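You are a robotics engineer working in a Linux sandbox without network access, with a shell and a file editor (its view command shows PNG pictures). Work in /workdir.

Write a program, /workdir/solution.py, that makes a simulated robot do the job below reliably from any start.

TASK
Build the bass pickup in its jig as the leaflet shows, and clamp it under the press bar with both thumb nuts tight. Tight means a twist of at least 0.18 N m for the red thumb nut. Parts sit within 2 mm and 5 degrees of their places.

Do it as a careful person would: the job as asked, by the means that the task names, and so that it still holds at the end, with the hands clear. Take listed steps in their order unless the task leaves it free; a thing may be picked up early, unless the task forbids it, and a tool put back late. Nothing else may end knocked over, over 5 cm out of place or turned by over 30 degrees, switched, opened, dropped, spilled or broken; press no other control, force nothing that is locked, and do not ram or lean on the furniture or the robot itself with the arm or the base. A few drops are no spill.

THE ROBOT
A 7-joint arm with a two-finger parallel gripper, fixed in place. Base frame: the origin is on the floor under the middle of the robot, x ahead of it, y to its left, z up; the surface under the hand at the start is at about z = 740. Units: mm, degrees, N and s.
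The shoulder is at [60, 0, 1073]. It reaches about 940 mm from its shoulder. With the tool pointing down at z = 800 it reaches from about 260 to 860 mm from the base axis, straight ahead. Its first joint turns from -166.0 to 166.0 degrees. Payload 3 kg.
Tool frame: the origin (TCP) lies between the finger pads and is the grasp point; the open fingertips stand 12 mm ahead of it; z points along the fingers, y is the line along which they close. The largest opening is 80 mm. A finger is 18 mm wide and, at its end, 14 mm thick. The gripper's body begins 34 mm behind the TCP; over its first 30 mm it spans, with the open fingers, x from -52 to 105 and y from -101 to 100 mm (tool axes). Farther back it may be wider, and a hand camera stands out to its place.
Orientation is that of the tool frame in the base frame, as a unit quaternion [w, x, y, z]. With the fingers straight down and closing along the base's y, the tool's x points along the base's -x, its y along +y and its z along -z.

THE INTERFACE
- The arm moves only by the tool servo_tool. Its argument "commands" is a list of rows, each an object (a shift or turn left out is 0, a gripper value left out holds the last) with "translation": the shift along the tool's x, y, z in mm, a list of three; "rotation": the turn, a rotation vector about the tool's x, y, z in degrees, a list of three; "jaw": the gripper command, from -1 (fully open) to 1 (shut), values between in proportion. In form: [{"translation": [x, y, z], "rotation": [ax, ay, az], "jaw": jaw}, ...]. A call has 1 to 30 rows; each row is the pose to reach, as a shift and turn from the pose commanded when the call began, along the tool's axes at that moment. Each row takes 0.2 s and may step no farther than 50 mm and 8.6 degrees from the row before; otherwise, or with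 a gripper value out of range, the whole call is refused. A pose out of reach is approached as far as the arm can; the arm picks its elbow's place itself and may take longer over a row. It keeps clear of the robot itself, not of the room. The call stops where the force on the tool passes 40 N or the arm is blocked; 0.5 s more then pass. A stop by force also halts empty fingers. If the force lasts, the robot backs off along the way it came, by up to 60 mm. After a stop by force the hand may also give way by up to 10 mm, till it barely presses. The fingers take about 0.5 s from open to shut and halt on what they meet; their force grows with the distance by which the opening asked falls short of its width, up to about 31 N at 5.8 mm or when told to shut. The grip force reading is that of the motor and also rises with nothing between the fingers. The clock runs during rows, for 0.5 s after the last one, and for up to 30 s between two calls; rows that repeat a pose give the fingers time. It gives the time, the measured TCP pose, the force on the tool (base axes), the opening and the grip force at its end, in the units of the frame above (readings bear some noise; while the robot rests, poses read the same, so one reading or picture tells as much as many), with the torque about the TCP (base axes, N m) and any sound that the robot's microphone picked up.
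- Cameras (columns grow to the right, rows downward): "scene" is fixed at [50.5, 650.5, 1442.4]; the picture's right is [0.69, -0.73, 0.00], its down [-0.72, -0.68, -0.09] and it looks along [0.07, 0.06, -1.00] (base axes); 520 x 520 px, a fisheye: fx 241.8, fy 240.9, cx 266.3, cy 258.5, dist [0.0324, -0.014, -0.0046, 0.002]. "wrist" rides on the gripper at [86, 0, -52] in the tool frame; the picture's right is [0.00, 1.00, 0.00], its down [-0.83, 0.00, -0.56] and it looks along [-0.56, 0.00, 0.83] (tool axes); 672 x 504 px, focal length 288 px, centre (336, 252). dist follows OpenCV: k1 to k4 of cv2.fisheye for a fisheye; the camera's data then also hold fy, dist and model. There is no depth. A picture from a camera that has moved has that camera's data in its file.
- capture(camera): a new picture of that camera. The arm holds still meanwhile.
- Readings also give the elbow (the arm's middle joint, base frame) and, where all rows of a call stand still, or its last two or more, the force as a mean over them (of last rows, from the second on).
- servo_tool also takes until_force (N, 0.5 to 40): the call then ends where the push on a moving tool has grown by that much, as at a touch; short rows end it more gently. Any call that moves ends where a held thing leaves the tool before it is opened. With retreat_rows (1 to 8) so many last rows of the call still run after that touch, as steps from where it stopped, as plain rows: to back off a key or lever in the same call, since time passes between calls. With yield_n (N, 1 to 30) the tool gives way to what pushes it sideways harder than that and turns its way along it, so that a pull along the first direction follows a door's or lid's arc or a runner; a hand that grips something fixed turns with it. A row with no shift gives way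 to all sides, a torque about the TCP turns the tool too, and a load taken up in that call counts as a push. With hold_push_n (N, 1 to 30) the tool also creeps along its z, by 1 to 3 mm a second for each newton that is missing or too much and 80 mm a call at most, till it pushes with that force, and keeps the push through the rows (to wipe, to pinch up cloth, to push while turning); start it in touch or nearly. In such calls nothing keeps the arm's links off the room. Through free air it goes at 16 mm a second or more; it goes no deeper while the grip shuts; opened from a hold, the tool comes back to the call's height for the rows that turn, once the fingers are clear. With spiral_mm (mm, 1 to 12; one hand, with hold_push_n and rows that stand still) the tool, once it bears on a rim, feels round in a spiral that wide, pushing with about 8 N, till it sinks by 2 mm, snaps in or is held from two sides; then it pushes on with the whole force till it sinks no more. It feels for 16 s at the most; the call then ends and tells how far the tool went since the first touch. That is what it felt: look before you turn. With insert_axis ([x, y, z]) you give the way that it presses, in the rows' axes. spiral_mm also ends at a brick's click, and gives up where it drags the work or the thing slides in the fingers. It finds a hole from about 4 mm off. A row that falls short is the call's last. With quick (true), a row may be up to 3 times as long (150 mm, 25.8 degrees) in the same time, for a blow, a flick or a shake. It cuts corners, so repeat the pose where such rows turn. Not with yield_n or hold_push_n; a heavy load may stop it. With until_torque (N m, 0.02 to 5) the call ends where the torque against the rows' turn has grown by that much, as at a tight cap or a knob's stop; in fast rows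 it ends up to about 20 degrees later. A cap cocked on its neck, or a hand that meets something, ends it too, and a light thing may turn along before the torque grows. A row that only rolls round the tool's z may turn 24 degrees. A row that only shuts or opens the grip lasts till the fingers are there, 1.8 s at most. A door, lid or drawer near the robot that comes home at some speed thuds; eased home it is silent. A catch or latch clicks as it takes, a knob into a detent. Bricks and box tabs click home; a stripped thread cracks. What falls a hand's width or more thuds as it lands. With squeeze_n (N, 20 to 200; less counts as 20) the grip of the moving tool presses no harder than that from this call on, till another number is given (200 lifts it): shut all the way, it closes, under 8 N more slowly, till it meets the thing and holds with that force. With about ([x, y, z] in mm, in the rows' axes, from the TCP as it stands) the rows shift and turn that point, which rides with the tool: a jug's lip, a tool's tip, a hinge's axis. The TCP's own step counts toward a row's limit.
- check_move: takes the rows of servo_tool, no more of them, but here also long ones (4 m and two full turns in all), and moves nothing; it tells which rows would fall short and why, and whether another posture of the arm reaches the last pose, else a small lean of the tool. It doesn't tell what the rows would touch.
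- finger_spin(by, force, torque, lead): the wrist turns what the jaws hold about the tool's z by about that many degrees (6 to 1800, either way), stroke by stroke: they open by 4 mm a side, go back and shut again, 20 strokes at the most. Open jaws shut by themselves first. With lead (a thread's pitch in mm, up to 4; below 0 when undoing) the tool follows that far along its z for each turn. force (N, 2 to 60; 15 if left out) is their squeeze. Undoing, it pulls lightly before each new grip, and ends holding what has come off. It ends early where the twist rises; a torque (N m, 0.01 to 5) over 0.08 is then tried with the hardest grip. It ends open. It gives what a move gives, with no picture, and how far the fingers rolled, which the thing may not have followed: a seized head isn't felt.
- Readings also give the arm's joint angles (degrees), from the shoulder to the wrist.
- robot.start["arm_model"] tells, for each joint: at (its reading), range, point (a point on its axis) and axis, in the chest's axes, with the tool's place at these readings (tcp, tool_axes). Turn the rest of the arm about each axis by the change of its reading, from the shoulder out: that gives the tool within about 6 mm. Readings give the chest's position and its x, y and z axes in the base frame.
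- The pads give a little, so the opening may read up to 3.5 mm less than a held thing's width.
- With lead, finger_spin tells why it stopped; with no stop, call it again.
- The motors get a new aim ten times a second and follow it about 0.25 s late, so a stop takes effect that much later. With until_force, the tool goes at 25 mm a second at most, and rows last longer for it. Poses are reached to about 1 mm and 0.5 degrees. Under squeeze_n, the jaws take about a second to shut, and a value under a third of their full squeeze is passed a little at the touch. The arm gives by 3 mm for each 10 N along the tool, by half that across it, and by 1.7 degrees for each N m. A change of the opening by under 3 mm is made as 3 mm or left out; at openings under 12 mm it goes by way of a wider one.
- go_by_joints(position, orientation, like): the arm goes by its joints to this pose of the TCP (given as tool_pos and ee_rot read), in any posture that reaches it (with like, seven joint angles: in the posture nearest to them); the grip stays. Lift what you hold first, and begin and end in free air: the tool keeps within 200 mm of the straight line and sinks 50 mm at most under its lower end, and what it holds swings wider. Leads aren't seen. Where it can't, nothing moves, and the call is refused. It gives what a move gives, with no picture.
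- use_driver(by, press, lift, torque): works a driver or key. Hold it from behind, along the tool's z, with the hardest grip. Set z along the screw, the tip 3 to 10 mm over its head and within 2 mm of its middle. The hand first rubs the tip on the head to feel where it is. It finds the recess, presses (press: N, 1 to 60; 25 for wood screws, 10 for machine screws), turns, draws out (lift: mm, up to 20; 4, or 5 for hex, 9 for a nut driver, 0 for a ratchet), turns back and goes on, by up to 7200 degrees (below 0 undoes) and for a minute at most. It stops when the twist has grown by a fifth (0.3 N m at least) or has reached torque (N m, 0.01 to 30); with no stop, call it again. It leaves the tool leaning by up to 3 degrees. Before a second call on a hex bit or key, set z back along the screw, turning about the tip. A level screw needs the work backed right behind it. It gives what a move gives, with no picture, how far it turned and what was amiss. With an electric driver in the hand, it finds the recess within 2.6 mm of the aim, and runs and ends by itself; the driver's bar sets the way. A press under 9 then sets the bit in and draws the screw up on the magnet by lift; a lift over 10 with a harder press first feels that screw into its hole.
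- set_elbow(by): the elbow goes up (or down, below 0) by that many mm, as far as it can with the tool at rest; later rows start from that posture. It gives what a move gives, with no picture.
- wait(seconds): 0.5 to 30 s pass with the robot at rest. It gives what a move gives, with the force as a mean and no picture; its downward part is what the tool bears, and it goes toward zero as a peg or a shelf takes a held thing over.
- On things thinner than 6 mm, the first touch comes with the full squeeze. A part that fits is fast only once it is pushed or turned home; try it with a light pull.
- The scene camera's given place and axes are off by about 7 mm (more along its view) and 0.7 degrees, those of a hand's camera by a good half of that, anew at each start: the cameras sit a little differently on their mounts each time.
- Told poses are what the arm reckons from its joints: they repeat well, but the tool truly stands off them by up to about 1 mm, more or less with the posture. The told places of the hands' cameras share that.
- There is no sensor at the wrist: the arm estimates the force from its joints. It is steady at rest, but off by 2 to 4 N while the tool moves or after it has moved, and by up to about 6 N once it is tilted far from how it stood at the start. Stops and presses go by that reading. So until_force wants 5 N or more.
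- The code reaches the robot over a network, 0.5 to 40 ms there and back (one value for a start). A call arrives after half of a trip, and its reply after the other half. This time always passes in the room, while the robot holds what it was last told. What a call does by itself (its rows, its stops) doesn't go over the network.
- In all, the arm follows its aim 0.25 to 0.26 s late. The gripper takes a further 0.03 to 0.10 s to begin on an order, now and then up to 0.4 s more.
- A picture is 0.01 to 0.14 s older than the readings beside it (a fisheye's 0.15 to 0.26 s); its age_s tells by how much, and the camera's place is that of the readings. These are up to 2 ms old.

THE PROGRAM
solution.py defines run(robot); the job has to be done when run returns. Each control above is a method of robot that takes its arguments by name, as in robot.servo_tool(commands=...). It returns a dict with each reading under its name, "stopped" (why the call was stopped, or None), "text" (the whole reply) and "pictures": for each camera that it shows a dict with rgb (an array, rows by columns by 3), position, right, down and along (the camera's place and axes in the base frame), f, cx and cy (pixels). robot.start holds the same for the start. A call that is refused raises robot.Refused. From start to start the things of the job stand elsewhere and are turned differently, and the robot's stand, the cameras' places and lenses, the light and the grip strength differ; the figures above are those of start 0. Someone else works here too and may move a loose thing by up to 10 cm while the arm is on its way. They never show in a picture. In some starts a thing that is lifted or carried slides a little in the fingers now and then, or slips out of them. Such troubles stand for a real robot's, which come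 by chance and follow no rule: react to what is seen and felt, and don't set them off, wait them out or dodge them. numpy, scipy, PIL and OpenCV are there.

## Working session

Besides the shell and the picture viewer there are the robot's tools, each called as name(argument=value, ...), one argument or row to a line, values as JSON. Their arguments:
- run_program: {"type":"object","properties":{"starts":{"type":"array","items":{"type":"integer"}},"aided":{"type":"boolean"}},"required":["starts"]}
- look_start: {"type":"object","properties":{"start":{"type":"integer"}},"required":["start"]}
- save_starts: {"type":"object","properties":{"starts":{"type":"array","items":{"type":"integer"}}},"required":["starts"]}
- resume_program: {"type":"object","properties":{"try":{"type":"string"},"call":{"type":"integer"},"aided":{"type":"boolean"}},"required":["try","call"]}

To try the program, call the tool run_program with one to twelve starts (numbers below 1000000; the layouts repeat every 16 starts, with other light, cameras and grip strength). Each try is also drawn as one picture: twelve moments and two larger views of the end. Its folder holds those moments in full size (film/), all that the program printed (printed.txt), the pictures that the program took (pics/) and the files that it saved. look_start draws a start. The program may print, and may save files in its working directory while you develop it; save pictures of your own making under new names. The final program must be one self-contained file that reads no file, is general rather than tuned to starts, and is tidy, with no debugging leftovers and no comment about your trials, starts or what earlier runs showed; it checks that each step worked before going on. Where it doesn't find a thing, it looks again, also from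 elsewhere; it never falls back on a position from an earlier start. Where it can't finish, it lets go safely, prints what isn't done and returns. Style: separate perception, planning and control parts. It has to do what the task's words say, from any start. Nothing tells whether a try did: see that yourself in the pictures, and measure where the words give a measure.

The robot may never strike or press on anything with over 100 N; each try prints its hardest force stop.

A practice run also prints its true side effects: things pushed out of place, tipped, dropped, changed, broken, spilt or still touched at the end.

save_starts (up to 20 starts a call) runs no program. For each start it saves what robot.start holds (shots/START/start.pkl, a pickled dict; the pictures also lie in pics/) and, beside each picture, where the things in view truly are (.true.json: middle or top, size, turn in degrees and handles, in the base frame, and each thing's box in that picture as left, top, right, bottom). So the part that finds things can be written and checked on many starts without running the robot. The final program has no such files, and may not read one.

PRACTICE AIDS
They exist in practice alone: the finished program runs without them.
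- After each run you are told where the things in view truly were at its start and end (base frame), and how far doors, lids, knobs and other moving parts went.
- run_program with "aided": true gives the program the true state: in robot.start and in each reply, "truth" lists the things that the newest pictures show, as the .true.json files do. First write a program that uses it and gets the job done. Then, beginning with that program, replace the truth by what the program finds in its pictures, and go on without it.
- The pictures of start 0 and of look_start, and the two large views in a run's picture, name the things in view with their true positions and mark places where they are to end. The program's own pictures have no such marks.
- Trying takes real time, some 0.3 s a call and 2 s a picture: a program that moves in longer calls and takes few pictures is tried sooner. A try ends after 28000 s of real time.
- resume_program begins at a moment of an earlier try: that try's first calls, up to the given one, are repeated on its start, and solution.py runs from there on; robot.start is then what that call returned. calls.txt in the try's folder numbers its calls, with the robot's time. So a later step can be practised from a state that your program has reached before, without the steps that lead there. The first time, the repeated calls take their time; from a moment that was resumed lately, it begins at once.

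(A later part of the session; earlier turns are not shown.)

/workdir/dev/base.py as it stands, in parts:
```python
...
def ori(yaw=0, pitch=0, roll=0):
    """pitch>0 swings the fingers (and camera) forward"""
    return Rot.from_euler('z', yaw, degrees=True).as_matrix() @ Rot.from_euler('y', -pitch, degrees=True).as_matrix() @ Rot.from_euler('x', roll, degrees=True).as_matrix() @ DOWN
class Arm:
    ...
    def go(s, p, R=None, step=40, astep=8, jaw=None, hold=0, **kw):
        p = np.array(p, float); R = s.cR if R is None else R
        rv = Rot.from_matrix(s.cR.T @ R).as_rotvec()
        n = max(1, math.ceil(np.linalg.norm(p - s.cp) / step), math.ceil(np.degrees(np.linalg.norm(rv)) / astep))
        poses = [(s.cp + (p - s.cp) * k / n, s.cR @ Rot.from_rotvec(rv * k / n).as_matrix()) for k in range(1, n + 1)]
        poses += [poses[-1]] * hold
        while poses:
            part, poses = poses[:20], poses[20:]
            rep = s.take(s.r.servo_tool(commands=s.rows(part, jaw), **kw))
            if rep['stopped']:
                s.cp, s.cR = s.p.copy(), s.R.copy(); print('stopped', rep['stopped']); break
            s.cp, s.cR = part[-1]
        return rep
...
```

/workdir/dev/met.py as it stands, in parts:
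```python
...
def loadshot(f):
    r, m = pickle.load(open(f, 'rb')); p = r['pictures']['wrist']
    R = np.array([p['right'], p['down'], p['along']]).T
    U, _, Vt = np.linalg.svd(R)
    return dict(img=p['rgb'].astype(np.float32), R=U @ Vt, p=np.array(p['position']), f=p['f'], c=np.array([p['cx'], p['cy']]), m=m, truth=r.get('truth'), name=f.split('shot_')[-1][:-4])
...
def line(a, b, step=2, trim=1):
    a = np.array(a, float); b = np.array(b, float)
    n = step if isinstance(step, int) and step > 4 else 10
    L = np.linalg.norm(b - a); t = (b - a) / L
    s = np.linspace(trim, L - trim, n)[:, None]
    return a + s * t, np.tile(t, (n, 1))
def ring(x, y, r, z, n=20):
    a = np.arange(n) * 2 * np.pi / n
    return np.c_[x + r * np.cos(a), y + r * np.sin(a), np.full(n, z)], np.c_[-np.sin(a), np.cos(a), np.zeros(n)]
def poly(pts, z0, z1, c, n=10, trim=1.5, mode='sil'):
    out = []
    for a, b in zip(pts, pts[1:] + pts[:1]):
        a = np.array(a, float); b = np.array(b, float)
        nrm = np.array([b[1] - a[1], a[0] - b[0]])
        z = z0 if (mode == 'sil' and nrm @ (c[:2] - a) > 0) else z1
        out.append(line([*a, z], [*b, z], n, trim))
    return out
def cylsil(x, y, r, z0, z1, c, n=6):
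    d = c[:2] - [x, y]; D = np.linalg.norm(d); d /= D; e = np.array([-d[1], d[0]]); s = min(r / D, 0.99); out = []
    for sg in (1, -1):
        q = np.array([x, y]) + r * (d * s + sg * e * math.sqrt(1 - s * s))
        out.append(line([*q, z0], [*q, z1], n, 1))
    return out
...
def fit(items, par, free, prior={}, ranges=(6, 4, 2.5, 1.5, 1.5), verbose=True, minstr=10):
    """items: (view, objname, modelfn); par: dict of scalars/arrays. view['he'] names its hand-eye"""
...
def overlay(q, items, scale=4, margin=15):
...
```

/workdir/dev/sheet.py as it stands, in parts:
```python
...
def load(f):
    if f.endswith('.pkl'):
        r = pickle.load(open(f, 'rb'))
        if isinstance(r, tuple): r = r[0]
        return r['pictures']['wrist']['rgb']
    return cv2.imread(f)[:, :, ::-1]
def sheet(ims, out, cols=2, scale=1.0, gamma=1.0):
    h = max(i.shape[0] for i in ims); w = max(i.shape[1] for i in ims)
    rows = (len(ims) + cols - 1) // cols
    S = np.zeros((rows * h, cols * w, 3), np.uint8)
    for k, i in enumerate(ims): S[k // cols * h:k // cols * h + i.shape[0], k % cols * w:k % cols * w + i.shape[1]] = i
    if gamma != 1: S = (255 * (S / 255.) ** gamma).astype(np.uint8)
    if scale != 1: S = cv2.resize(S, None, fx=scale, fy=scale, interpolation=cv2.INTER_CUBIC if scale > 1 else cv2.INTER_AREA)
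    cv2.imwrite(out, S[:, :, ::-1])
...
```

```bash
cd /workdir; cat > dev/m2.py <<'EOF'
import sys; sys.path.insert(0,'dev')
from met import *; from sheet import sheet
import met
def jig(q,c,v):
    a,b,w,g,h=q['fence']; e=[]
    for s in (1,-1):
        pts=[(g,b+w),(g,b),(a,b),(a,-b),(g,-b),(g,-b-w),(a+w,-b-w),(a+w,b+w)]
        pts=[(s*x,s*y) for x,y in pts]
        e+=[x for k,x in enumerate(poly(pts,0,h,c,8,2.0)) if k not in (0,4)]
    if q.get('full'):
        L,W=q['block']
        e+=poly([(L,W),(-L,W),(-L,-W),(L,-W)],0,0,c,12,3)
    return e
def usetool(v):
    Rt=v['R']@MOUNT_R.T; v['p']=np.array(v['m']['tool_pos'])+Rt@np.array([86.3,0,-53]); return v
if __name__=='__main__':
  for mode in (0,1):
    V=[loadshot(f'runs/003_start0/shot_jig_{i}.pkl') for i in range(11)]+[loadshot(f'runs/003_start0/shot_coil_{i}.pkl') for i in (4,)]
    for v in V:
        v['he']='he0'
        if mode: usetool(v)
    par=dict(he0=np.zeros(6),J=np.array([644.5,303.5,758,90.]),fence=np.array([48.5,26.7,4.5,16.5,3.]),block=np.array([91.5,43]),full=0)
    it=[(v,'J',jig) for v in V]
    par=fit(it[1:2],par,['J'],prior={'J':[10,10,1,2]})
    par=fit(it[:3],par,['J','he0'],prior={'he0':[4,4,4,.4,.4,.4]},ranges=(8,6,4,3))
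    par=fit(it,par,['J','he0'],prior={'he0':[4,4,4,.4,.4,.4]},ranges=(8,6,4,3))
    par=fit(it,par,['J','he0','fence'],prior={'he0':[4,4,4,.4,.4,.4],'fence':[5,5,5,.001,5]})
    for v in V: par['off_'+v['name']]=np.zeros(3)
    pr={'off_'+v['name']:0.3 for v in V}; pr['fence']=[5,5,5,.001,5]
    par=fit(it,par,['J','he0','fence']+['off_'+v['name'] for v in V],prior=pr,ranges=(2,1.5))
  sheet(overlay(par,it[:6],3),'view/a.png',3)
EOF
time python3 dev/m2.py
```

```text
J [644.61 303.   761.76  89.89]
med res ['jig_1:0.23/96']
J [645.61 300.18 757.19  90.38]
he0 [-2.06  0.6   4.57 -0.1  -0.24 -0.5 ]
med res ['jig_0:0.12/96', 'jig_1:0.25/96', 'jig_2:0.17/96']
J [645.84 300.02 756.96  90.1 ]
he0 [-2.29  0.66  5.09 -0.08 -0.2  -0.27]
med res ['jig_0:0.17/96', 'jig_1:0.23/96', 'jig_2:0.23/96', 'jig_3:0.35/96', 'jig_4:0.29/96', 'jig_5:0.16/95', 'jig_6:0.18/96', 'jig_7:0.31/96', 'jig_8:0.38/96', 'jig_9:0.17/96', 'jig_10:0.27/96', 'coil_4:1.31/96']
J [645.68 299.52 757.38  90.12]
he0 [-2.38  0.82  8.96 -0.03 -0.14 -0.28]
fence [47.23 25.85  4.82 16.5   2.28]
med res ['jig_0:0.16/96', 'jig_1:0.20/96', 'jig_2:0.06/96', 'jig_3:0.21/96', 'jig_4:0.19/96', 'jig_5:0.21/94', 'jig_6:0.13/96', 'jig_7:0.23/96', 'jig_8:0.49/96', 'jig_9:0.08/96', 'jig_10:0.20/96', 'coil_4:0.13/96']
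J [645.78 299.6  757.43  89.95]
he0 [-2.52  1.01  8.34  0.03 -0.11 -0.09]
fence [47.4  25.92  4.86 16.5   2.25]
off_jig_0 [ 0.22  0.09 -0.08]
off_jig_1 [ 0.01  0.03 -0.34]
off_jig_2 [ 0.02  0.04 -0.  ]
off_jig_3 [-0.07 -0.03  0.27]
off_jig_4 [ 0.15 -0.16  0.05]
off_jig_5 [-0.13  0.1  -0.28]
off_jig_6 [ 0.2   0.19 -0.1 ]
off_jig_7 [-0.18 -0.08  0.01]
off_jig_8 [ 0.15 -0.37  0.16]
off_jig_9 [-0.04  0.14  0.02]
off_jig_10 [-0.11 -0.18 -0.01]
off_coil_4 [-0.14  0.02  0.56]
med res ['jig_0:0.13/96', 'jig_1:0.13/96', 'jig_2:0.05/96', 'jig_3:0.15/96', 'jig_4:0.11/96', 'jig_5:0.06/94', 'jig_6:0.10/96', 'jig_7:0.06/96', 'jig_8:0.12/96', 'jig_9:0.08/96', 'jig_10:0.17/96', 'coil_4:0.09/96']
J [644.58 302.49 761.85  89.89]
med res ['jig_1:0.23/96']
J [645.11 300.07 755.93  90.83]
he0 [-2.21  0.01  5.7  -0.17 -0.12 -0.92]
med res ['jig_0:0.12/96', 'jig_1:0.24/96', 'jig_2:0.18/96']
J [645.2  299.88 756.05  90.35]
he0 [-2.49 -0.03  5.75 -0.13 -0.11 -0.49]
med res ['jig_0:0.16/96', 'jig_1:0.24/96', 'jig_2:0.18/96', 'jig_3:0.29/96', 'jig_4:0.30/96', 'jig_5:0.16/96', 'jig_6:0.25/96', 'jig_7:0.11/96', 'jig_8:0.27/96', 'jig_9:0.22/96', 'jig_10:0.28/96', 'coil_4:0.79/96']
J [645.25 299.32 756.47  89.93]
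he0 [-2.18  0.11  9.2  -0.07 -0.2  -0.1 ]
fence [47.36 25.9   4.83 16.5   2.3 ]
med res ['jig_0:0.16/96', 'jig_1:0.18/96', 'jig_2:0.17/96', 'jig_3:0.22/96', 'jig_4:0.19/96', 'jig_5:0.12/94', 'jig_6:0.08/96', 'jig_7:0.16/96', 'jig_8:0.13/96', 'jig_9:0.21/96', 'jig_10:0.21/96', 'coil_4:0.11/96']
J [645.26 299.36 756.37  89.94]
he0 [-2.45  0.47  9.12  0.03 -0.12 -0.09]
fence [47.39 25.91  4.86 16.5   2.25]
off_jig_0 [ 0.15  0.2  -0.14]
off_jig_1 [-0.01 -0.19 -0.01]
off_jig_2 [ 0.16 -0.08 -0.09]
off_jig_3 [-0.11 -0.14 -0.01]
off_jig_4 [ 0.   -0.02  0.31]
off_jig_5 [-0.21 -0.04 -0.03]
off_jig_6 [ 0.26  0.13 -0.02]
off_jig_7 [ 0.18 -0.04 -0.07]
off_jig_8 [ 0.04 -0.02 -0.02]
off_jig_9 [-0.15  0.31  0.16]
off_jig_10 [-0.2  -0.06 -0.08]
off_coil_4 [-0.07  0.13  0.25]
med res ['jig_0:0.12/96', 'jig_1:0.13/96', 'jig_2:0.06/96', 'jig_3:0.14/96', 'jig_4:0.10/96', 'jig_5:0.05/94', 'jig_6:0.09/96', 'jig_7:0.06/96', 'jig_8:0.12/96', 'jig_9:0.08/96', 'jig_10:0.18/96', 'coil_4:0.08/96']
real	0m10.443s
user	0m17.875s
sys	0m0.092s
```

```bash
cd /workdir; cat > dev/m3.py <<'EOF'
import sys; sys.path.insert(0,'dev')
from m2 import *
def cover(q,c,v):
    px,py,r,L,W,h=q['cov']; e=[ring((i-1.5)*px,s*py,r,h,12) for i in range(4) for s in (1,-1)]
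    return e+poly([(L,W),(-L,W),(-L,-W),(L,-W)],h,h,c,10,6)
def coil(q,c,v):
    px,r,pp,pr,L,W,h=q['coil']; e=[ring((i-1.5)*px,0,r,h,16) for i in range(4)]+[ring(s*pp,0,pr,h,10) for s in (1,-1)]
    return e+poly([(L,W),(-L,W),(-L,-W),(L,-W)],h,h,c,10,8)
def bar(q,c,v):
    pp,pr,L,W,h=q['bar']; e=[ring(s*pp,0,pr,h,14) for s in (1,-1)]
    return e+poly([(L,W),(-L,W),(-L,-W),(L,-W)],h,h,c,12,6)
S={}
def L(n):
    if n not in S: S[n]=usetool(loadshot(f'runs/003_start0/shot_{n}.pkl')); S[n]['he']='he0'
    return S[n]
if __name__=='__main__':
    par=dict(he0=np.array([-2.3,.3,9,0,-.1,-.1,0,0]),J=np.array([645.3,299.4,756.4,90.]),fence=np.array([47.4,25.9,4.85,16.5,2.25]),block=np.array([91.5,43]),full=0,
      C=np.array([534,375,740,-92.]),cov=np.array([19,11.2,5.3,46,24.5,16]),K=np.array([548,232,740,30.]),coil=np.array([19,5,38.5,1.9,43.5,11,14]),B=np.array([700,100,740,-93.]),bar=np.array([67,3.4,82,18,12]))
    ij=[(L(f'jig_{i}'),'J',jig) for i in range(11)]+[(L('coil_4'),'J',jig)]
    ic=[(L(n),'C',cover) for n in ('cover_0','cover_1','cover_2','cover_3','jig_10')]
    ik=[(L(n),'K',coil) for n in ('coil_0','coil_1','coil_2','coil_3','coil_4','jig_6','jig_10')]
    ib=[(L(n),'B',bar) for n in ('bar_0','bar_1','bar_2')]
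    pr={'fence':[5,5,5,.001,5],'cov':[5,5,5,5,5,.001],'coil':[5,5,5,5,5,5,.001],'bar':[5,5,5,5,.001]}
    par=fit(ic,par,['C','cov'],prior=pr); par=fit(ik,par,['K','coil'],prior=pr,minstr=5); par=fit(ib,par,['B','bar'],prior=pr)
    it=ij+ic+ik+ib
    par=fit(it,par,['he0','J','fence','C','cov','K','coil','B','bar'],prior=pr,ranges=(3,2,1.5),minstr=6)
    for n in S: par['off_'+n]=np.zeros(3); pr['off_'+n]=0.2
    par=fit(it,par,['he0','J','fence','C','cov','K','coil','B','bar']+['off_'+n for n in S],prior=pr,ranges=(1.5,),minstr=6)
    sheet(overlay(par,ic[:3]+ik[:4]+ib[:2],3),'view/a.png',3)
    par.pop('_geom'); pickle.dump(par,open('dev/par0.pkl','wb'))
EOF
time python3 dev/m3.py
```

```text
C [533.87 375.07 740.01 -91.95]
cov [18.98 11.19  5.16 46.17 24.7  16.  ]
med res ['cover_0:0.53/135', 'cover_1:0.18/136', 'cover_2:0.34/136', 'cover_3:0.09/136', 'jig_10:0.17/136']
K [548.18 231.96 740.1   30.11]
coil [18.95  4.93 38.44  1.77 43.34 10.72 14.  ]
med res ['coil_0:0.29/121', 'coil_1:0.29/124', 'coil_2:0.20/122', 'coil_3:0.19/124', 'coil_4:0.17/124', 'jig_6:0.11/124', 'jig_10:0.15/124']
B [700.51  99.8  740.06 -92.63]
bar [68.    3.6  81.94 17.99 12.  ]
med res ['bar_0:0.23/73', 'bar_1:0.26/76', 'bar_2:0.19/76']
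he0 [-2.62  0.16  9.19 -0.05 -0.06 -0.09 -0.22  0.25]
J [645.24 299.41 756.46  89.96]
fence [47.46 25.95  4.84 16.5   2.28]
C [533.9  374.88 740.16 -91.94]
cov [18.99 11.19  5.17 46.16 24.68 16.  ]
K [548.1  231.86 740.15  30.14]
coil [18.95  4.92 38.43  1.76 43.33 10.73 14.  ]
B [700.41  99.68 740.07 -92.61]
bar [68.05  3.6  81.99 17.98 12.  ]
med res ['jig_0:0.19/96', 'jig_1:0.20/96', 'jig_2:0.17/96', 'jig_3:0.27/96', 'jig_4:0.18/96', 'jig_5:0.24/95', 'jig_6:0.15/96', 'jig_7:0.16/96', 'jig_8:0.15/96', 'jig_9:0.20/96', 'jig_10:0.17/96', 'coil_4:0.18/96', 'cover_0:0.40/135', 'cover_1:0.15/136', 'cover_2:0.19/136', 'cover_3:0.14/136', 'jig_10:0.13/136', 'coil_0:0.13/121', 'coil_1:0.45/124', 'coil_2:0.22/122', 'coil_3:0.19/124', 'coil_4:0.16/124', 'jig_6:0.09/124', 'jig_10:0.12/124', 'bar_0:0.21/76', 'bar_1:0.22/76', 'bar_2:0.15/76']
he0 [-2.49  0.57  8.88  0.07 -0.11 -0.11 -0.03  0.01]
J [645.26 299.46 756.46  89.96]
fence [47.43 25.94  4.86 16.5   2.24]
C [534.08 374.89 740.05 -91.92]
cov [19.   11.21  5.19 46.19 24.69 16.  ]
K [548.19 231.66 740.03  30.18]
coil [18.98  4.95 38.5   1.78 43.41 10.72 14.  ]
B [700.46  99.75 740.3  -92.58]
bar [67.94  3.6  81.87 17.96 12.  ]
off_jig_0 [ 0.08  0.14 -0.11]
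off_jig_1 [-0.01 -0.25  0.02]
off_jig_2 [ 0.13 -0.17 -0.07]
off_jig_3 [-0.11 -0.23 -0.01]
off_jig_4 [-0.01 -0.11  0.27]
off_jig_5 [-0.23 -0.07 -0.15]
off_jig_6 [ 0.1   0.04 -0.04]
off_jig_7 [ 0.15 -0.07 -0.02]
off_jig_8 [ 0.05 -0.05  0.01]
off_jig_9 [-0.12  0.28  0.15]
off_jig_10 [-0.27 -0.12 -0.15]
off_coil_4 [0.04 0.2  0.16]
off_cover_0 [0.12 0.05 0.36]
off_cover_1 [-0.01  0.02 -0.15]
off_cover_2 [-0.29  0.19  0.17]
off_cover_3 [-0.1   0.01 -0.02]
off_coil_0 [0.07 0.42 0.03]
off_coil_1 [ 0.22 -0.05  0.18]
off_coil_2 [-0.01  0.17 -0.04]
off_coil_3 [-0.15  0.01 -0.09]
off_bar_0 [ 0.09  0.03 -0.08]
off_bar_1 [-0.07 -0.28 -0.03]
off_bar_2 [-0.02  0.08  0.14]
med res ['jig_0:0.13/96', 'jig_1:0.13/96', 'jig_2:0.06/96', 'jig_3:0.14/96', 'jig_4:0.12/96', 'jig_5:0.06/95', 'jig_6:0.09/96', 'jig_7:0.07/96', 'jig_8:0.12/96', 'jig_9:0.08/96', 'jig_10:0.17/96', 'coil_4:0.09/96', 'cover_0:0.12/135', 'cover_1:0.13/136', 'cover_2:0.14/136', 'cover_3:0.08/136', 'jig_10:0.13/136', 'coil_0:0.09/121', 'coil_1:0.17/124', 'coil_2:0.09/122', 'coil_3:0.12/124', 'coil_4:0.18/124', 'jig_6:0.10/124', 'jig_10:0.07/124', 'bar_0:0.08/76', 'bar_1:0.10/76', 'bar_2:0.12/76']
real	0m12.408s
user	0m15.039s
sys	0m0.144s
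```

```bash
cd /workdir; cat > dev/m4.py <<'EOF'
import sys; sys.path.insert(0,'dev')
from m3 import *
def stud(q,c,v):
    x,r1,h1,r2,h2,r3=q['stud']; e=[]
    for s in (1,-1):
        e+=cylsil(s*x,0,r1,3,h1-2,c)+[ring(s*x,0,r1,h1,20)]+cylsil(s*x,0,r2,h1+8,h2-6,c,8)+[ring(s*x,0,r3,h2,12)]
    return e
def block(q,c,v):
    L,W=q['block']; return poly([(L,W),(-L,W),(-L,-W),(L,-W)],0,0,c,12,3)
def mag(q,c,v):
    r,h,rt=q['mag']; e=[ring(0,0,rt,h,20)]
    if np.hypot(*c[:2])>40: e+=cylsil(0,0,r,2,h-2,c,8)
    return e
def nut(q,c,v):
    r,h,rh=q['nut']; return [ring(0,0,r,h-0.5,48),ring(0,0,rh,h,24)]
def plate(q,c,v):
    L,W,h=q['plate']; return poly([(L,W),(-L,W),(-L,-W),(L,-W)],h,h,c,12,3)
def plates(q,c,v):
    L,W,h=q['plate']; return poly([(L,W),(-L,W),(-L,-W),(L,-W)],0,h,c,12,3)
def pins(q,c,v):
    x,y,r,h=q['pin']; e=[]
    for a in (1,-1):
        for b in (1,-1): e+=cylsil(a*x,b*y,r,3.5,9.5,c,5)+[ring(a*x,b*y,0.5,h,4)]
    return e
if __name__=='__main__':
    par=pickle.load(open('dev/par0.pkl','rb'))
    par.update(stud=np.array([68,7,22,3,52,2.]),mag=np.array([4.75,19,4.1]),M=np.array([468,49,740,0.]),nut=np.array([12.5,15,3.2]),N=np.array([462,-58,740,0.]))
    it=[(L(f'jig_{i}'),'J',stud) for i in (0,1,2,4,5,6,7)]
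    par=fit(it,par,['stud'],ranges=(10,8,6,4,3,2,1.5))
    ims=overlay(par,it,3)
    par=fit([(L(f'jig_{i}'),'J',block) for i in range(11)],par,['block'],ranges=(6,4,3,2,1.5))
    it=[(L(f'mag_{i}'),'M',mag) for i in range(4)]
    par=fit(it,par,['M','mag'],prior={'M':[9,9,.001,1]},minstr=4,ranges=(3,2,1.5,1)); i2=overlay(par,it,6)
    it=[(L(f'nut_{i}'),'N',nut) for i in range(4)]
    par=fit(it,par,['N','nut'],prior={'N':[9,9,.001,1]}); i2+=overlay(par,it,4)
    sheet(ims[:6],'view/a.png',2)
    V=[usetool(loadshot(f'runs/003_start3/shot_plate_{i}.pkl')) for i in range(6)]
    for v in V: v['he']='he3'
    par.update(he3=np.zeros(6),P=np.array([457,257,740,-97.]),plate=np.array([47,25.5,3.]),pin=np.array([38.5,11.2,1.5,12]))
    it=[(v,'P',plate) for v in V]
    par=fit(it,par,['P','he3'],prior={'P':[1,1,.001,1],'he3':[4,4,8,.4,.4,.4]},ranges=(16,12,8,5,3))
    par=fit(it,par,['P','he3','plate'],prior={'P':[1,1,.001,1],'he3':[4,4,8,.4,.4,.4]},ranges=(3,2,1.5))
    ip=[(v,'P',pins) for v in V]
    par=fit(ip,par,['pin'],ranges=(2,1.5),prior={'pin':[5,5,5,.001]})
    sheet(overlay(par,[(v,'P',lambda q,c,v:plates(q,c,v)+pins(q,c,v)) for v in V[:2]+V[4:]],3)+i2,'view/b.png',4)
EOF
time python3 dev/m4.py
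```

```text
stud [67.93  6.96 22.15  2.99 45.26  2.  ]
med res ['jig_0:0.10/119', 'jig_1:0.14/110', 'jig_2:0.13/72', 'jig_4:0.17/115', 'jig_5:0.17/115', 'jig_6:0.14/116', 'jig_7:0.20/112']
block [88.94 41.78]
med res ['jig_0:0.39/48', 'jig_1:0.31/48', 'jig_2:0.19/41', 'jig_3:0.37/48', 'jig_4:0.44/46', 'jig_5:0.31/46', 'jig_6:0.26/48', 'jig_7:0.38/47', 'jig_8:0.40/48', 'jig_9:0.23/44', 'jig_10:0.22/48']
M [468.71  48.45 740.     0.  ]
mag [ 4.54 18.01  4.63]
med res ['mag_0:0.23/36', 'mag_1:0.57/20', 'mag_2:0.32/20', 'mag_3:0.18/36']
N [462.21 -58.75 740.     0.  ]
nut [12.24 15.06  3.19]
med res ['nut_0:0.58/68', 'nut_1:0.54/72', 'nut_2:0.40/70', 'nut_3:0.39/70']
P [457.34 256.69 740.   -97.44]
he3 [-2.14 -0.09 -0.48  0.14  0.48  0.24]
med res ['plate_0:0.32/48', 'plate_1:0.19/48', 'plate_2:0.15/48', 'plate_3:0.17/48', 'plate_4:0.19/48', 'plate_5:0.19/48']
P [457.37 256.71 740.   -97.4 ]
he3 [-2.26 -0.04 -0.87  0.18  0.52  0.19]
plate [47.17 25.58  2.87]
med res ['plate_0:0.31/48', 'plate_1:0.14/48', 'plate_2:0.14/48', 'plate_3:0.17/48', 'plate_4:0.16/48', 'plate_5:0.26/48']
pin [38.88 11.31  1.46 12.  ]
med res ['plate_0:0.20/56', 'plate_1:0.22/56', 'plate_2:0.31/56', 'plate_3:0.31/56', 'plate_4:0.24/56', 'plate_5:0.16/56']
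real	0m2.140s
user	0m2.201s
sys	0m0.128s
```

View /workdir/view/a.png

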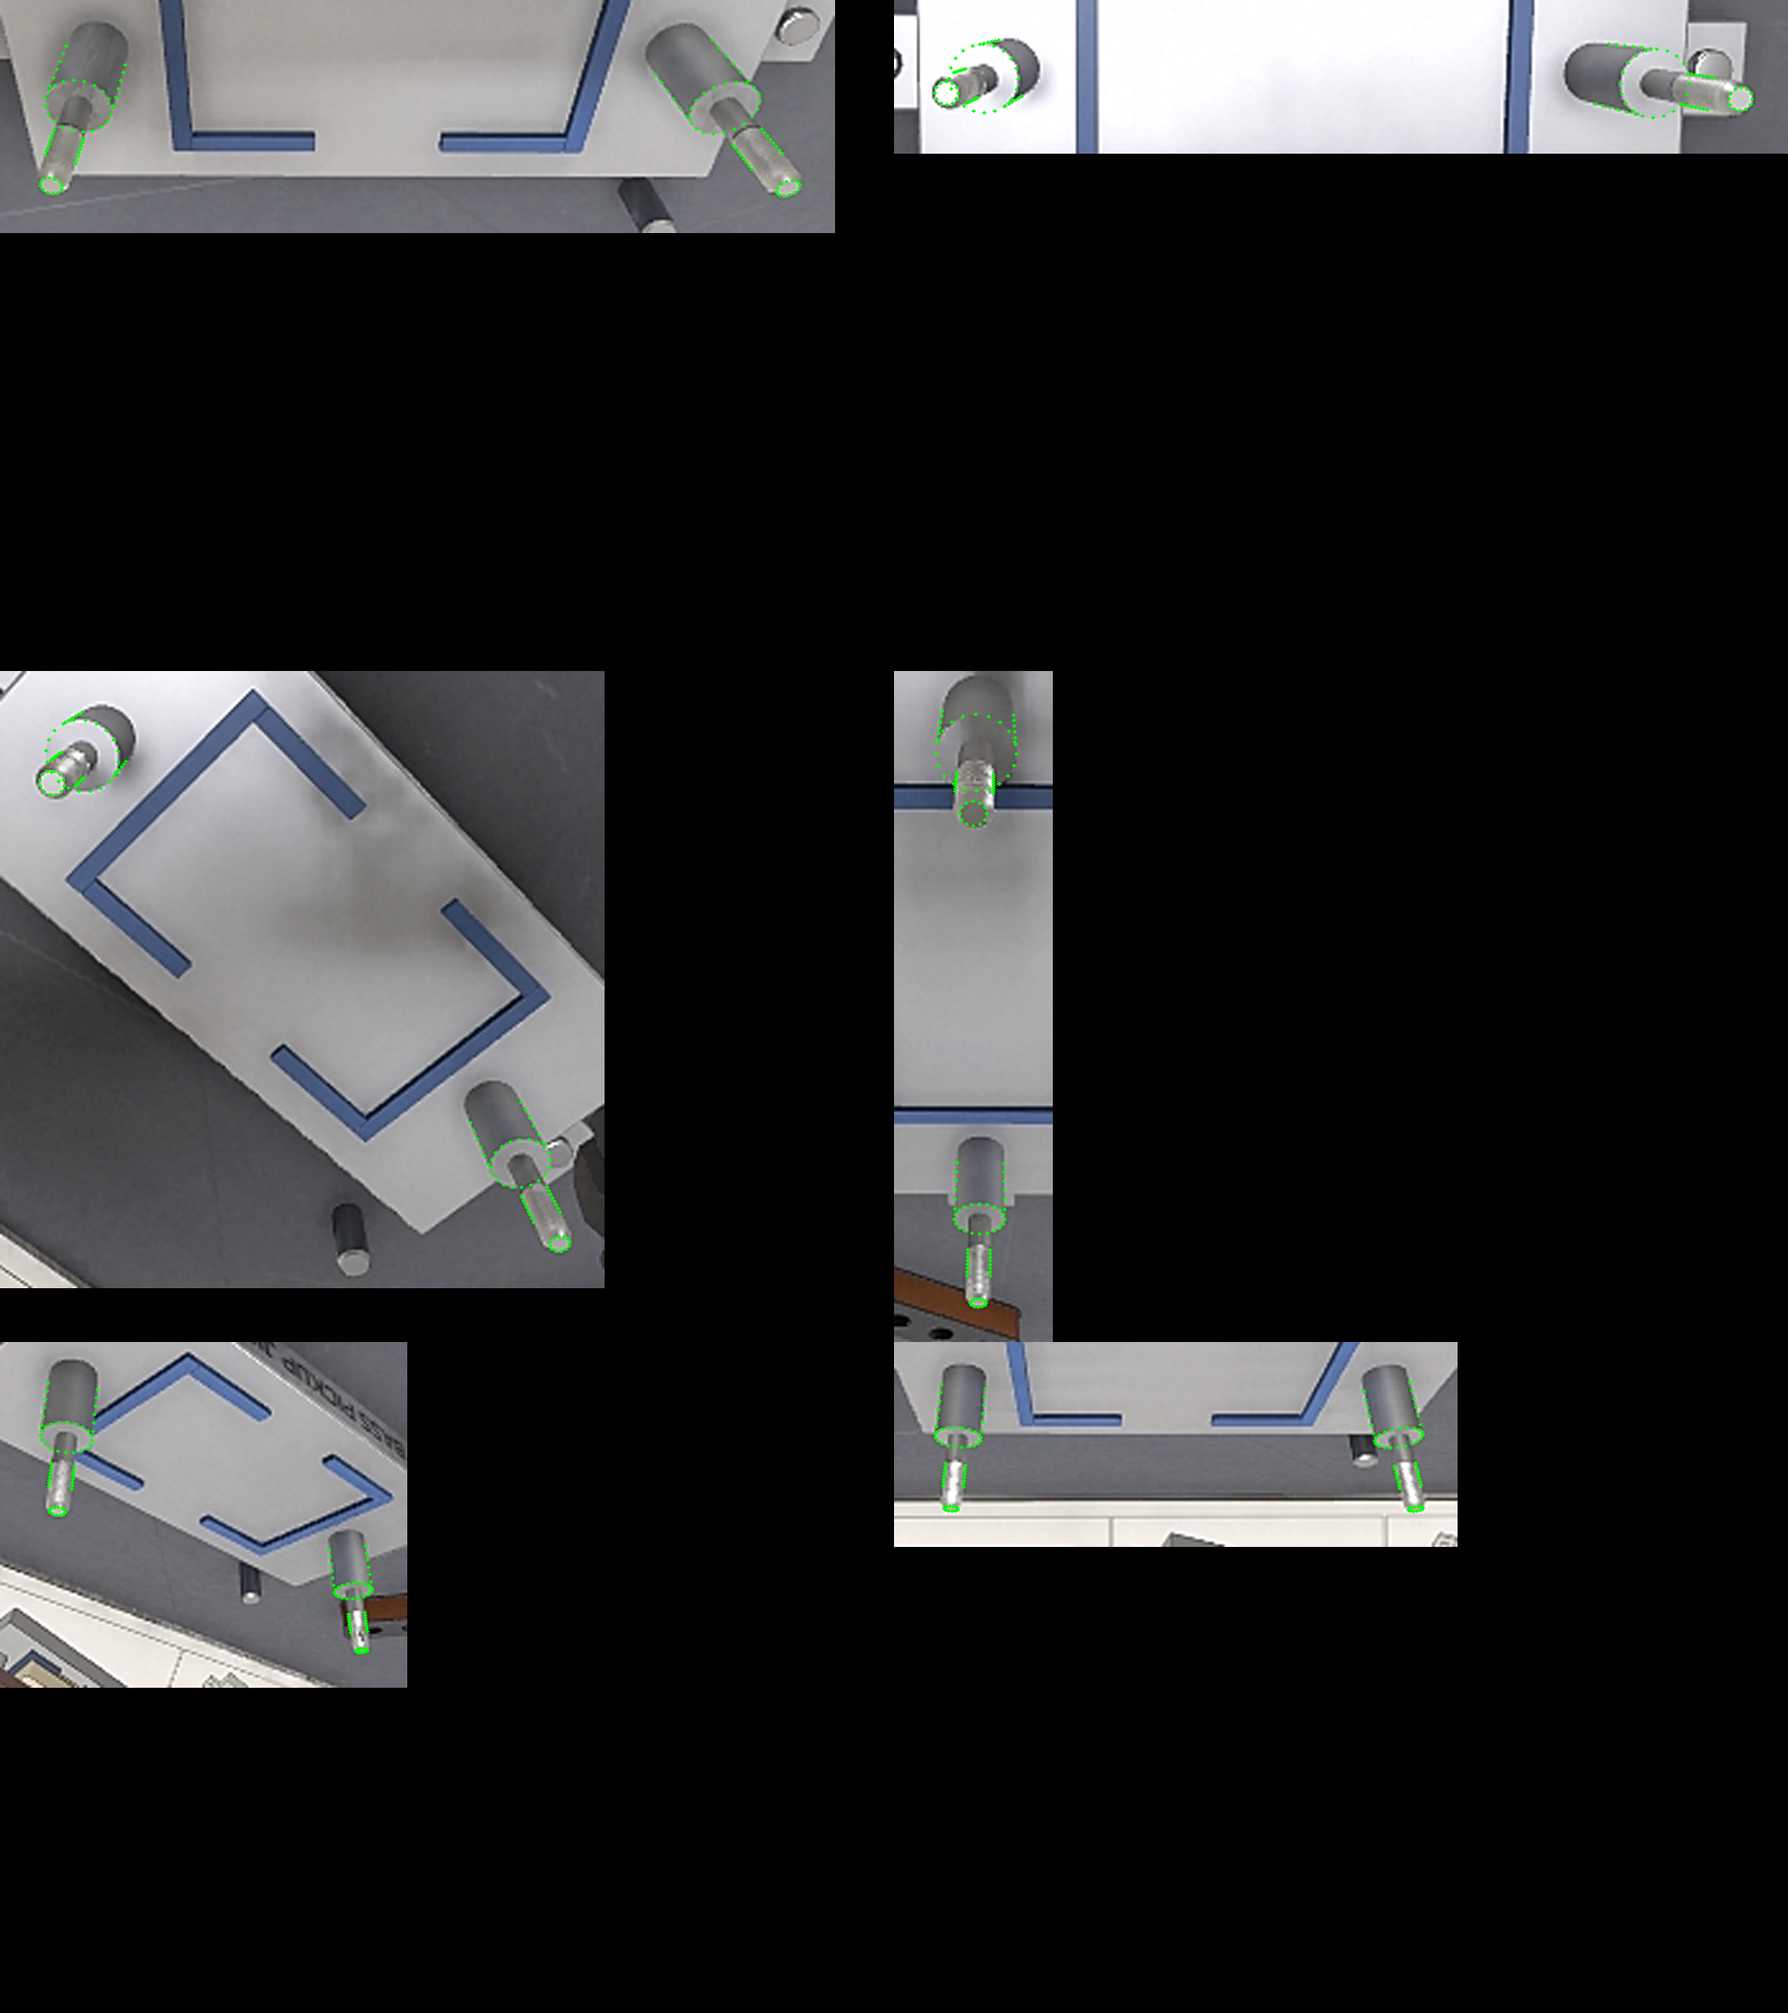

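```bash
cd /workdir; cat > dev/m5.py <<'EOF'
import sys; sys.path.insert(0,'dev')
from m4 import *
ims=[]
for n in ('jaw_-0.5','jaw_0.75'):
    v=L(n); x0=380 if n=='jaw_-0.5' else 320
    im=cv2.resize((255*(v['img'][335:455,x0:x0+120]/255)**0.6).astype(np.uint8),None,fx=8,fy=8,interpolation=cv2.INTER_CUBIC)
    for k in range(0,120,10):
        cv2.putText(im,str(x0+k),(k*8+4,12),0,0.4,(255,0,0)); cv2.line(im,(k*8+4,0),(k*8+4,20),(255,0,0))
        cv2.putText(im,str(335+k),(0,k*8+2),0,0.4,(255,0,0)); cv2.line(im,(0,k*8+4),(20,k*8+4),(255,0,0))
    ims.append(im)
sheet(ims,'view/a.png',2)
EOF
python3 dev/m5.py
```

```text
(no output)
```

View /workdir/view/a.png

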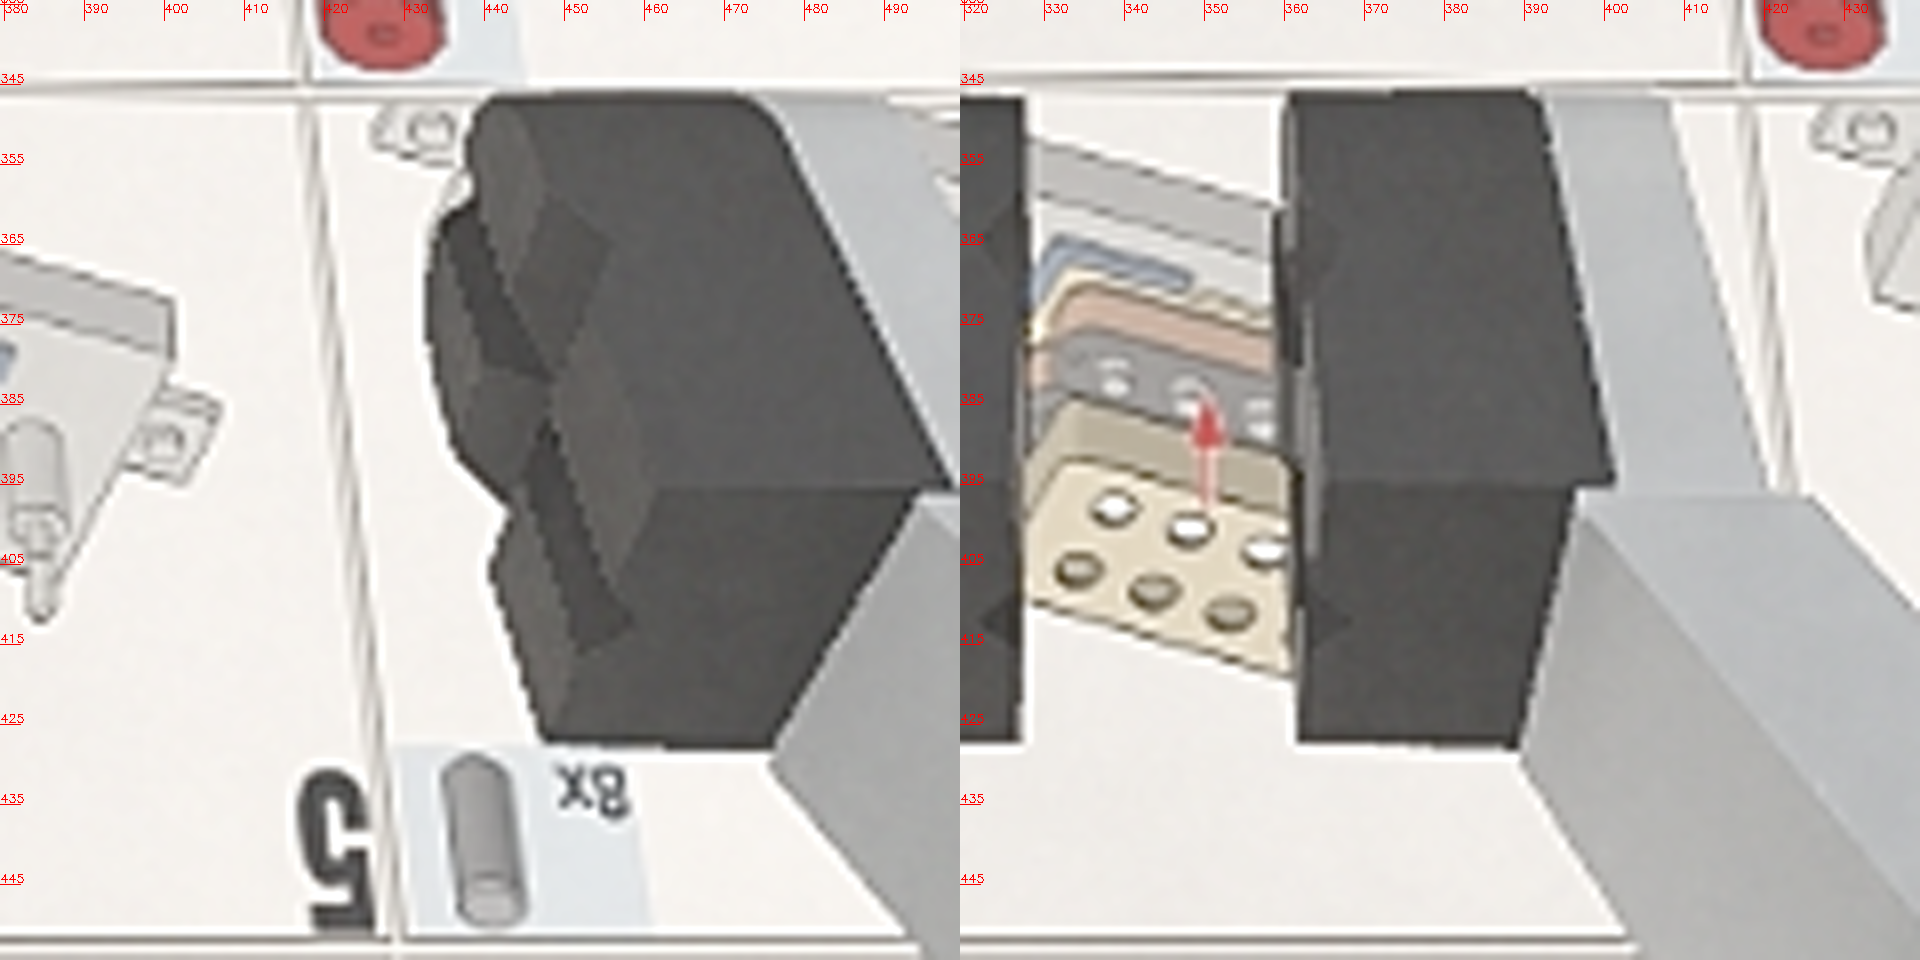

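```bash
cd /workdir; cat > dev/m5.py <<'EOF'
import sys; sys.path.insert(0,'dev')
from m4 import *
par=pickle.load(open('dev/par0.pkl','rb')); he=par['he0']
Rc=MOUNT_R@rv(np.radians(he[3:6])); pc=np.array([86.3,0,-53])+MOUNT_R@he[:3]; print(pc)
def tri(a,b,wa,wb):
    A=[];B=[]
    for uv,w in ((a,wa),(b,wb)):
        d=Rc@np.r_[(np.array(uv)+0.5-[336,252])/287.5,1]; d/=np.linalg.norm(d); M=np.eye(3)-np.outer(d,d); A.append(M); B.append(M@(pc-[0,w/2,0]))
    return np.linalg.lstsq(np.vstack(A),np.concatenate(B),rcond=None)[0].round(1)
for n,a,b in [('pad top outer near',(498.3,395.4),(401.4,395.2)),('pad top inner near',(461.3,395.6),(365.3,395.2)),('pad top inner far',(447,427.3),(361.7,427.3)),('pad top outer far',(475.7,428),(389.5,427.6)),('tip inner near',(440.5,346.5),(360.5,346)),('tip outer near',(472,346),(391,345.5)),('finger tip outer',(490,347),(407.5,346.8)),('groove z top',(458.5,412),(368.3,412)),('groove x near',(456.5,364.5),(366.5,364.5))]:
    print(n,tri(a,b,60,10))
# finger links from the 1000px wide crops (2.5x from 136,300)
def px(x,y): return (136+x/2.5,300+y/2.5)
for n,a,b in [('shoulder outer',px(1840-1000,240),px(1655-1000,750-510)),('far inner',px(1765-1000,325),px(1585-1000,835-510))]:
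    print(n,tri(a,b,40,0))
EOF
python3 dev/m5.py
cat > dev/kin.py <<'EOF'
import pickle, numpy as np
from scipy.spatial.transform import Rotation as Rot
d=pickle.load(open('shots/10/start.pkl','rb')); m=d['arm_model']
# bring the model to zero readings
pts=np.array(m['point']); ax=np.array(m['axis']); tcp=np.array(m['tcp']); T=np.array(m['tool_axes']).T
for j in range(7):
    R=Rot.from_rotvec(ax[j]*np.radians(-m['at'][j])).as_matrix()
    o=pts[j].copy(); pts[j+1:]=(pts[j+1:]-o)@R.T+o; ax[j+1:]=ax[j+1:]@R.T; tcp=R@(tcp-o)+o; T=R@T
print(pts.round(1),ax.round(3),tcp.round(1),T.round(3),m['range'],sep='\n')
EOF
python3 dev/kin.py
```

```text
[ 80.84396228  -2.48603785 -45.97556215]
pad top outer near [ 8.5  9.5 -5.2]
pad top inner near [ 7.8  0.2 -4.9]
pad top inner far [-9.   0.1 -5. ]
pad top outer far [-8.3  8.1 -5.4]
tip inner near [ 5.9  0.2 11.9]
tip outer near [ 7.   9.6 11.4]
finger tip outer [ 8.  14.2 10.1]
groove z top [-0.7  1.5 -4.8]
groove x near [10.1  1.   2.7]
shoulder outer [ 5.  14.3 -3.4]
far inner [-5.   7.  -7.5]
[[ 60.    0.    0. ]
 [ 60.    0.    0. ]
 [ 60.   -0.  316. ]
 [142.5   0.  316. ]
 [ 60.   -0.  700.1]
 [ 60.   -0.  700.1]
 [-28.1  -0.  807.1]]
[[ 0.  0.  1.]
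 [-0.  1.  0.]
 [ 0.  0.  1.]
 [-0.  1.  0.]
 [ 0.  0.  1.]
 [-0.  1.  0.]
 [-0. -0.  1.]]
[-28.1  -0.  907.1]
[[ 1. -0. -0.]
 [ 0.  1. -0.]
 [ 0.  0.  1.]]
[[-164.0, 164.0], [-99.0, 99.0], [-164.0, 164.0], [6.0, 174.0], [-164.0, 164.0], [-33.0, 179.0], [-209.0, 119.0]]
```

```bash
cd /workdir; python3 - <<'EOF'
s=open('dev/base.py').read()
s=s.replace("p = np.array(p, float); R = s.cR if R is None else R","p = np.array(p, float); R = s.cR if R is None else R\n        if np.linalg.norm(s.cp - s.p) > 2.5: s.cp, s.cR = s.p.copy(), s.R.copy()")
open('dev/base.py','w').write(s)
EOF
cat dev/base.py > solution.py; cat >> solution.py <<'EOF'
def lean(az, ang, yaw):
    return Rot.from_rotvec(np.radians(ang) * np.array([math.sin(math.radians(az)), -math.cos(math.radians(az)), 0])).as_matrix() @ ori(yaw)
def run(robot):
    a = Arm(robot)
    a.go([600, -220, 880], ori(-20), jaw=0.5)
    def touch(p, R, z0, name):
        a.go([p[0], p[1], 860], R); a.go([p[0], p[1], z0], R, hold=2)
        r = a.go([p[0], p[1], 735], R, step=5, until_force=6)
        print(name, r['stopped'], r['tool_pos'], r['contact_force'], r['wrist_torque'], r['joint angles'], r['time_s'])
        r = robot.wait(seconds=0.6); print('    then', r['tool_pos'], r['contact_force'], r['wrist_torque'])
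        a.go([p[0], p[1], 860], R)
    touch([600, -220], ori(-20), 770, 'flat')
    print(a.rep['text'])
    for ang in (15, 25, 35, 45): touch([760, -230], lean(-18, ang, -18), 830, f'cam down {ang}')
    for ang in (15, 25, 35): touch([760, -230], lean(-18, ang, 72), 830, f'roll {ang}')
    a.go([700, -230, 860], ori(100))
    for ang in (30, 40, 50, 60): touch([760, -230], lean(-18, ang, 162), 800, f'cam up {ang}')
    a.go([700, -230, 860], ori(100)); a.go([600, 0, 880], ori(60))
    rng = np.random.default_rng(0)
    c = np.array([645, 300, 840.]); a.go(c, ori(90), hold=2)
    log = []
    for k in range(70):
        d = np.r_[rng.normal(0, 0.5, 2), 0] if k < 40 else np.r_[rng.normal(0, 0.5, 2), 0]
        if k >= 40: a.go(c + d + [0, 0, 10])
        r = a.go(c + d, step=5)
        e = np.degrees(Rot.from_matrix(a.R @ a.cR.T).as_rotvec())
        print(k, d.round(2), (a.p - a.cp).round(2), e.round(2))
    r = robot.check_move(commands=[{'translation': [0, 600, 0]}]); print(r)
EOF
```

```text
(no output)
```

run_program(
  starts=[0],
)

```text
start 0: the program ran to its end; ended at 184 s after 167 calls; force stops 1, the hardest at 40 N; side effects: none; picture: runs/004_start0/film.png
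truly, at the start (base frame, mm): brass baseplate middle [623.0, 626.0, 746.0], turned 129.0 degrees; wound coil middle [548.0, 232.0, 747.0], turned 30.0 degrees; wound coil middle [669.0, 477.0, 747.0], turned -31.0 degrees; rod magnet middle [777.0, 56.0, 749.0], turned 62.0 degrees; rod magnet middle [468.0, 49.0, 749.0], turned 139.0 degrees; rod magnet middle [545.0, 158.0, 749.0], turned -25.0 degrees; rod magnet middle [479.0, 166.0, 749.0], turned 120.0 degrees; rod magnet middle [464.0, 19.0, 749.0], turned 17.0 degrees; rod magnet middle [607.0, -25.0, 749.0], turned -66.0 degrees; pickup cover shell middle [534.0, 375.0, 748.0], turned -92.0 degrees; press bar middle [700.0, 100.0, 746.0], turned -93.0 degrees; red thumb nut middle [654.0, -45.0, 747.0], turned -86.0 degrees; red thumb nut middle [462.0, -58.0, 747.0], turned -138.0 degrees; magnet holder middle [610.0, 75.0, 748.0], turned -90.0 degrees
truly, at the end (base frame, mm): brass baseplate middle [623.0, 626.0, 746.0], turned 129.0 degrees; wound coil middle [548.0, 232.0, 747.0], turned 30.0 degrees; wound coil middle [669.0, 477.0, 747.0], turned -31.0 degrees; rod magnet middle [706.0, 381.0, 749.0], turned 14.0 degrees; pickup cover shell middle [534.0, 375.0, 748.0], turned -92.0 degrees; press bar middle [700.0, 100.0, 746.0], turned -93.0 degrees; red thumb nut middle [654.0, -45.0, 747.0], turned -86.0 degrees; red thumb nut middle [462.0, -58.0, 747.0], turned -138.0 degrees; plate rest middle [585.0, 500.0, 745.0], turned -90.0 degrees; pickup leaflet middle [878.0, 351.0, 873.0], turned -90.0 degrees; magnet holder middle [610.0, 75.0, 748.0], turned -90.0 degrees
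08 -0.16]
31 [ 0.87 -0.25  0.  ] [-1.07 -0.55 -1.3 ] [-0.41 -0.08 -0.16]
32 [ 0.16 -0.13  0.  ] [-0.36 -0.57 -1.3 ] [-0.41 -0.08 -0.16]
33 [0.79 0.66 0.  ] [-0.99  0.14 -1.5 ] [-0.41 -0.08  0.  ]
34 [ 0.32 -1.1   0.  ] [-0.72 -0.4  -1.6 ] [-0.41 -0.08 -0.16]
35 [0.03 0.34 0.  ] [-0.83 -0.14 -1.5 ] [-0.41 -0.08 -0.16]
36 [ 0.5  -0.31  0.  ] [-0.6  -0.59 -1.3 ] [-0.41 -0.08 -0.16]
37 [ 0.91 -0.66  0.  ] [-1.11 -0.14 -1.4 ] [-0.41 -0.08 -0.16]
38 [-0.33  0.47  0.  ] [-0.47 -0.47 -1.4 ] [-0.41 -0.08 -0.16]
39 [0.02 1.   0.  ] [-0.72 -1.1  -1.3 ] [-0.41 -0.08 -0.16]
40 [ 0.09 -0.32  0.  ] [-0.39 -0.18 -1.7 ] [-0.41 -0.08 -0.16]
41 [-0.19 -0.55  0.  ] [-0.21 -0.25 -1.7 ] [-0.41 -0.08 -0.16]
42 [-0.64  0.32  0.  ] [-0.86 -0.32 -1.4 ] [-0.41 -0.08 -0.16]
43 [0.29 0.65 0.  ] [-0.09 -0.65 -1.2 ] [-0.41 -0.08 -0.16]
44 [-0.38  0.84  0.  ] [-0.92  0.06 -0.9 ] [-0.41 -0.08 -0.16]
45 [-0.14  0.79  0.  ] [-0.46 -0.59 -1.3 ] [-0.41 -0.08 -0.16]
46 [-0.22 -0.37  0.  ] [-0.38 -0.53 -1.4 ] [-0.4  -0.24 -0.08]
47 [0.12 0.52 0.  ] [-0.22 -0.32 -1.3 ] [-0.41 -0.08 -0.16]
48 [ 0.08 -0.29  0.  ] [-0.98 -0.51 -1.4 ] [-0.41 -0.08 -0.16]
49 [-0.67 -0.7   0.  ] [-1.03 -0.8  -1.4 ] [-0.41 -0.08 -0.16]
50 [0.25 0.49 0.  ] [-0.45 -0.29 -1.3 ] [-0.41 -0.08 -0.16]
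51 [-0.08 -0.54  0.  ] [-0.62  0.04 -2.1 ] [-0.41 -0.08  0.  ]
52 [ 0.44 -0.64  0.  ] [-0.54 -0.46 -1.1 ] [-0.41 -0.08 -0.16]
53 [-0.36  0.31  0.  ] [-0.74 -0.41 -1.2 ] [-0.41 -0.08 -0.16]
54 [-1.13  0.19  0.  ] [-0.47 -0.19 -1.3 ] [-0.41 -0.08 -0.16]
55 [-0.29  0.05  0.  ] [-1.31 -0.05 -1.  ] [-0.41 -0.08  0.  ]
56 [-0.04  0.1   0.  ] [-1.16 -0.4  -1.6 ] [-0.41 -0.08 -0.16]
57 [ 0.35 -0.38  0.  ] [-0.55 -0.32 -0.8 ] [-0.41 -0.08 -0.16]
58 [0.71 0.36 0.  ] [0.99 1.04 0.4 ] [ 0.32 -0.16 -0.16]
59 [0.42 0.58 0.  ] [0.68 1.12 0.8 ] [ 0.32 -0.16  0.  ]
60 [0.39 0.42 0.  ] [0.41 1.58 0.7 ] [ 0.32 -0.16  0.  ]
61 [ 0.04 -0.71  0.  ] [0.26 0.41 0.5 ] [ 0.32 -0.16  0.  ]
62 [-0.07 -0.38  0.  ] [0.17 0.28 0.9 ] [ 0.32 -0.16  0.  ]
63 [-0.71  0.13  0.  ] [0.41 0.87 1.  ] [ 0.32 -0.16  0.  ]
64 [-0.28 -0.51  0.  ] [0.68 0.71 0.9 ] [ 0.24 -0.08  0.08]
65 [-0.52  0.13  0.  ] [-0.08  0.67  0.9 ] [ 0.24 -0.08  0.08]
66 [0.18 0.66 0.  ] [0.52 0.74 0.6 ] [ 0.24 -0.08  0.08]
67 [-0.01  0.52  0.  ] [0.51 0.88 0.8 ] [ 0.24 -0.08  0.08]
68 [0.7  0.58 0.  ] [0.4  1.22 0.7 ] [ 0.24 -0.08  0.08]
69 [-1.18  0.61  0.  ] [-0.02  0.49  0.4 ] [ 0.24 -0.08  0.08]
{'stopped': None, 'text': 'every row is in reach', 'every row is in reach': '', 'pictures': {}}
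```

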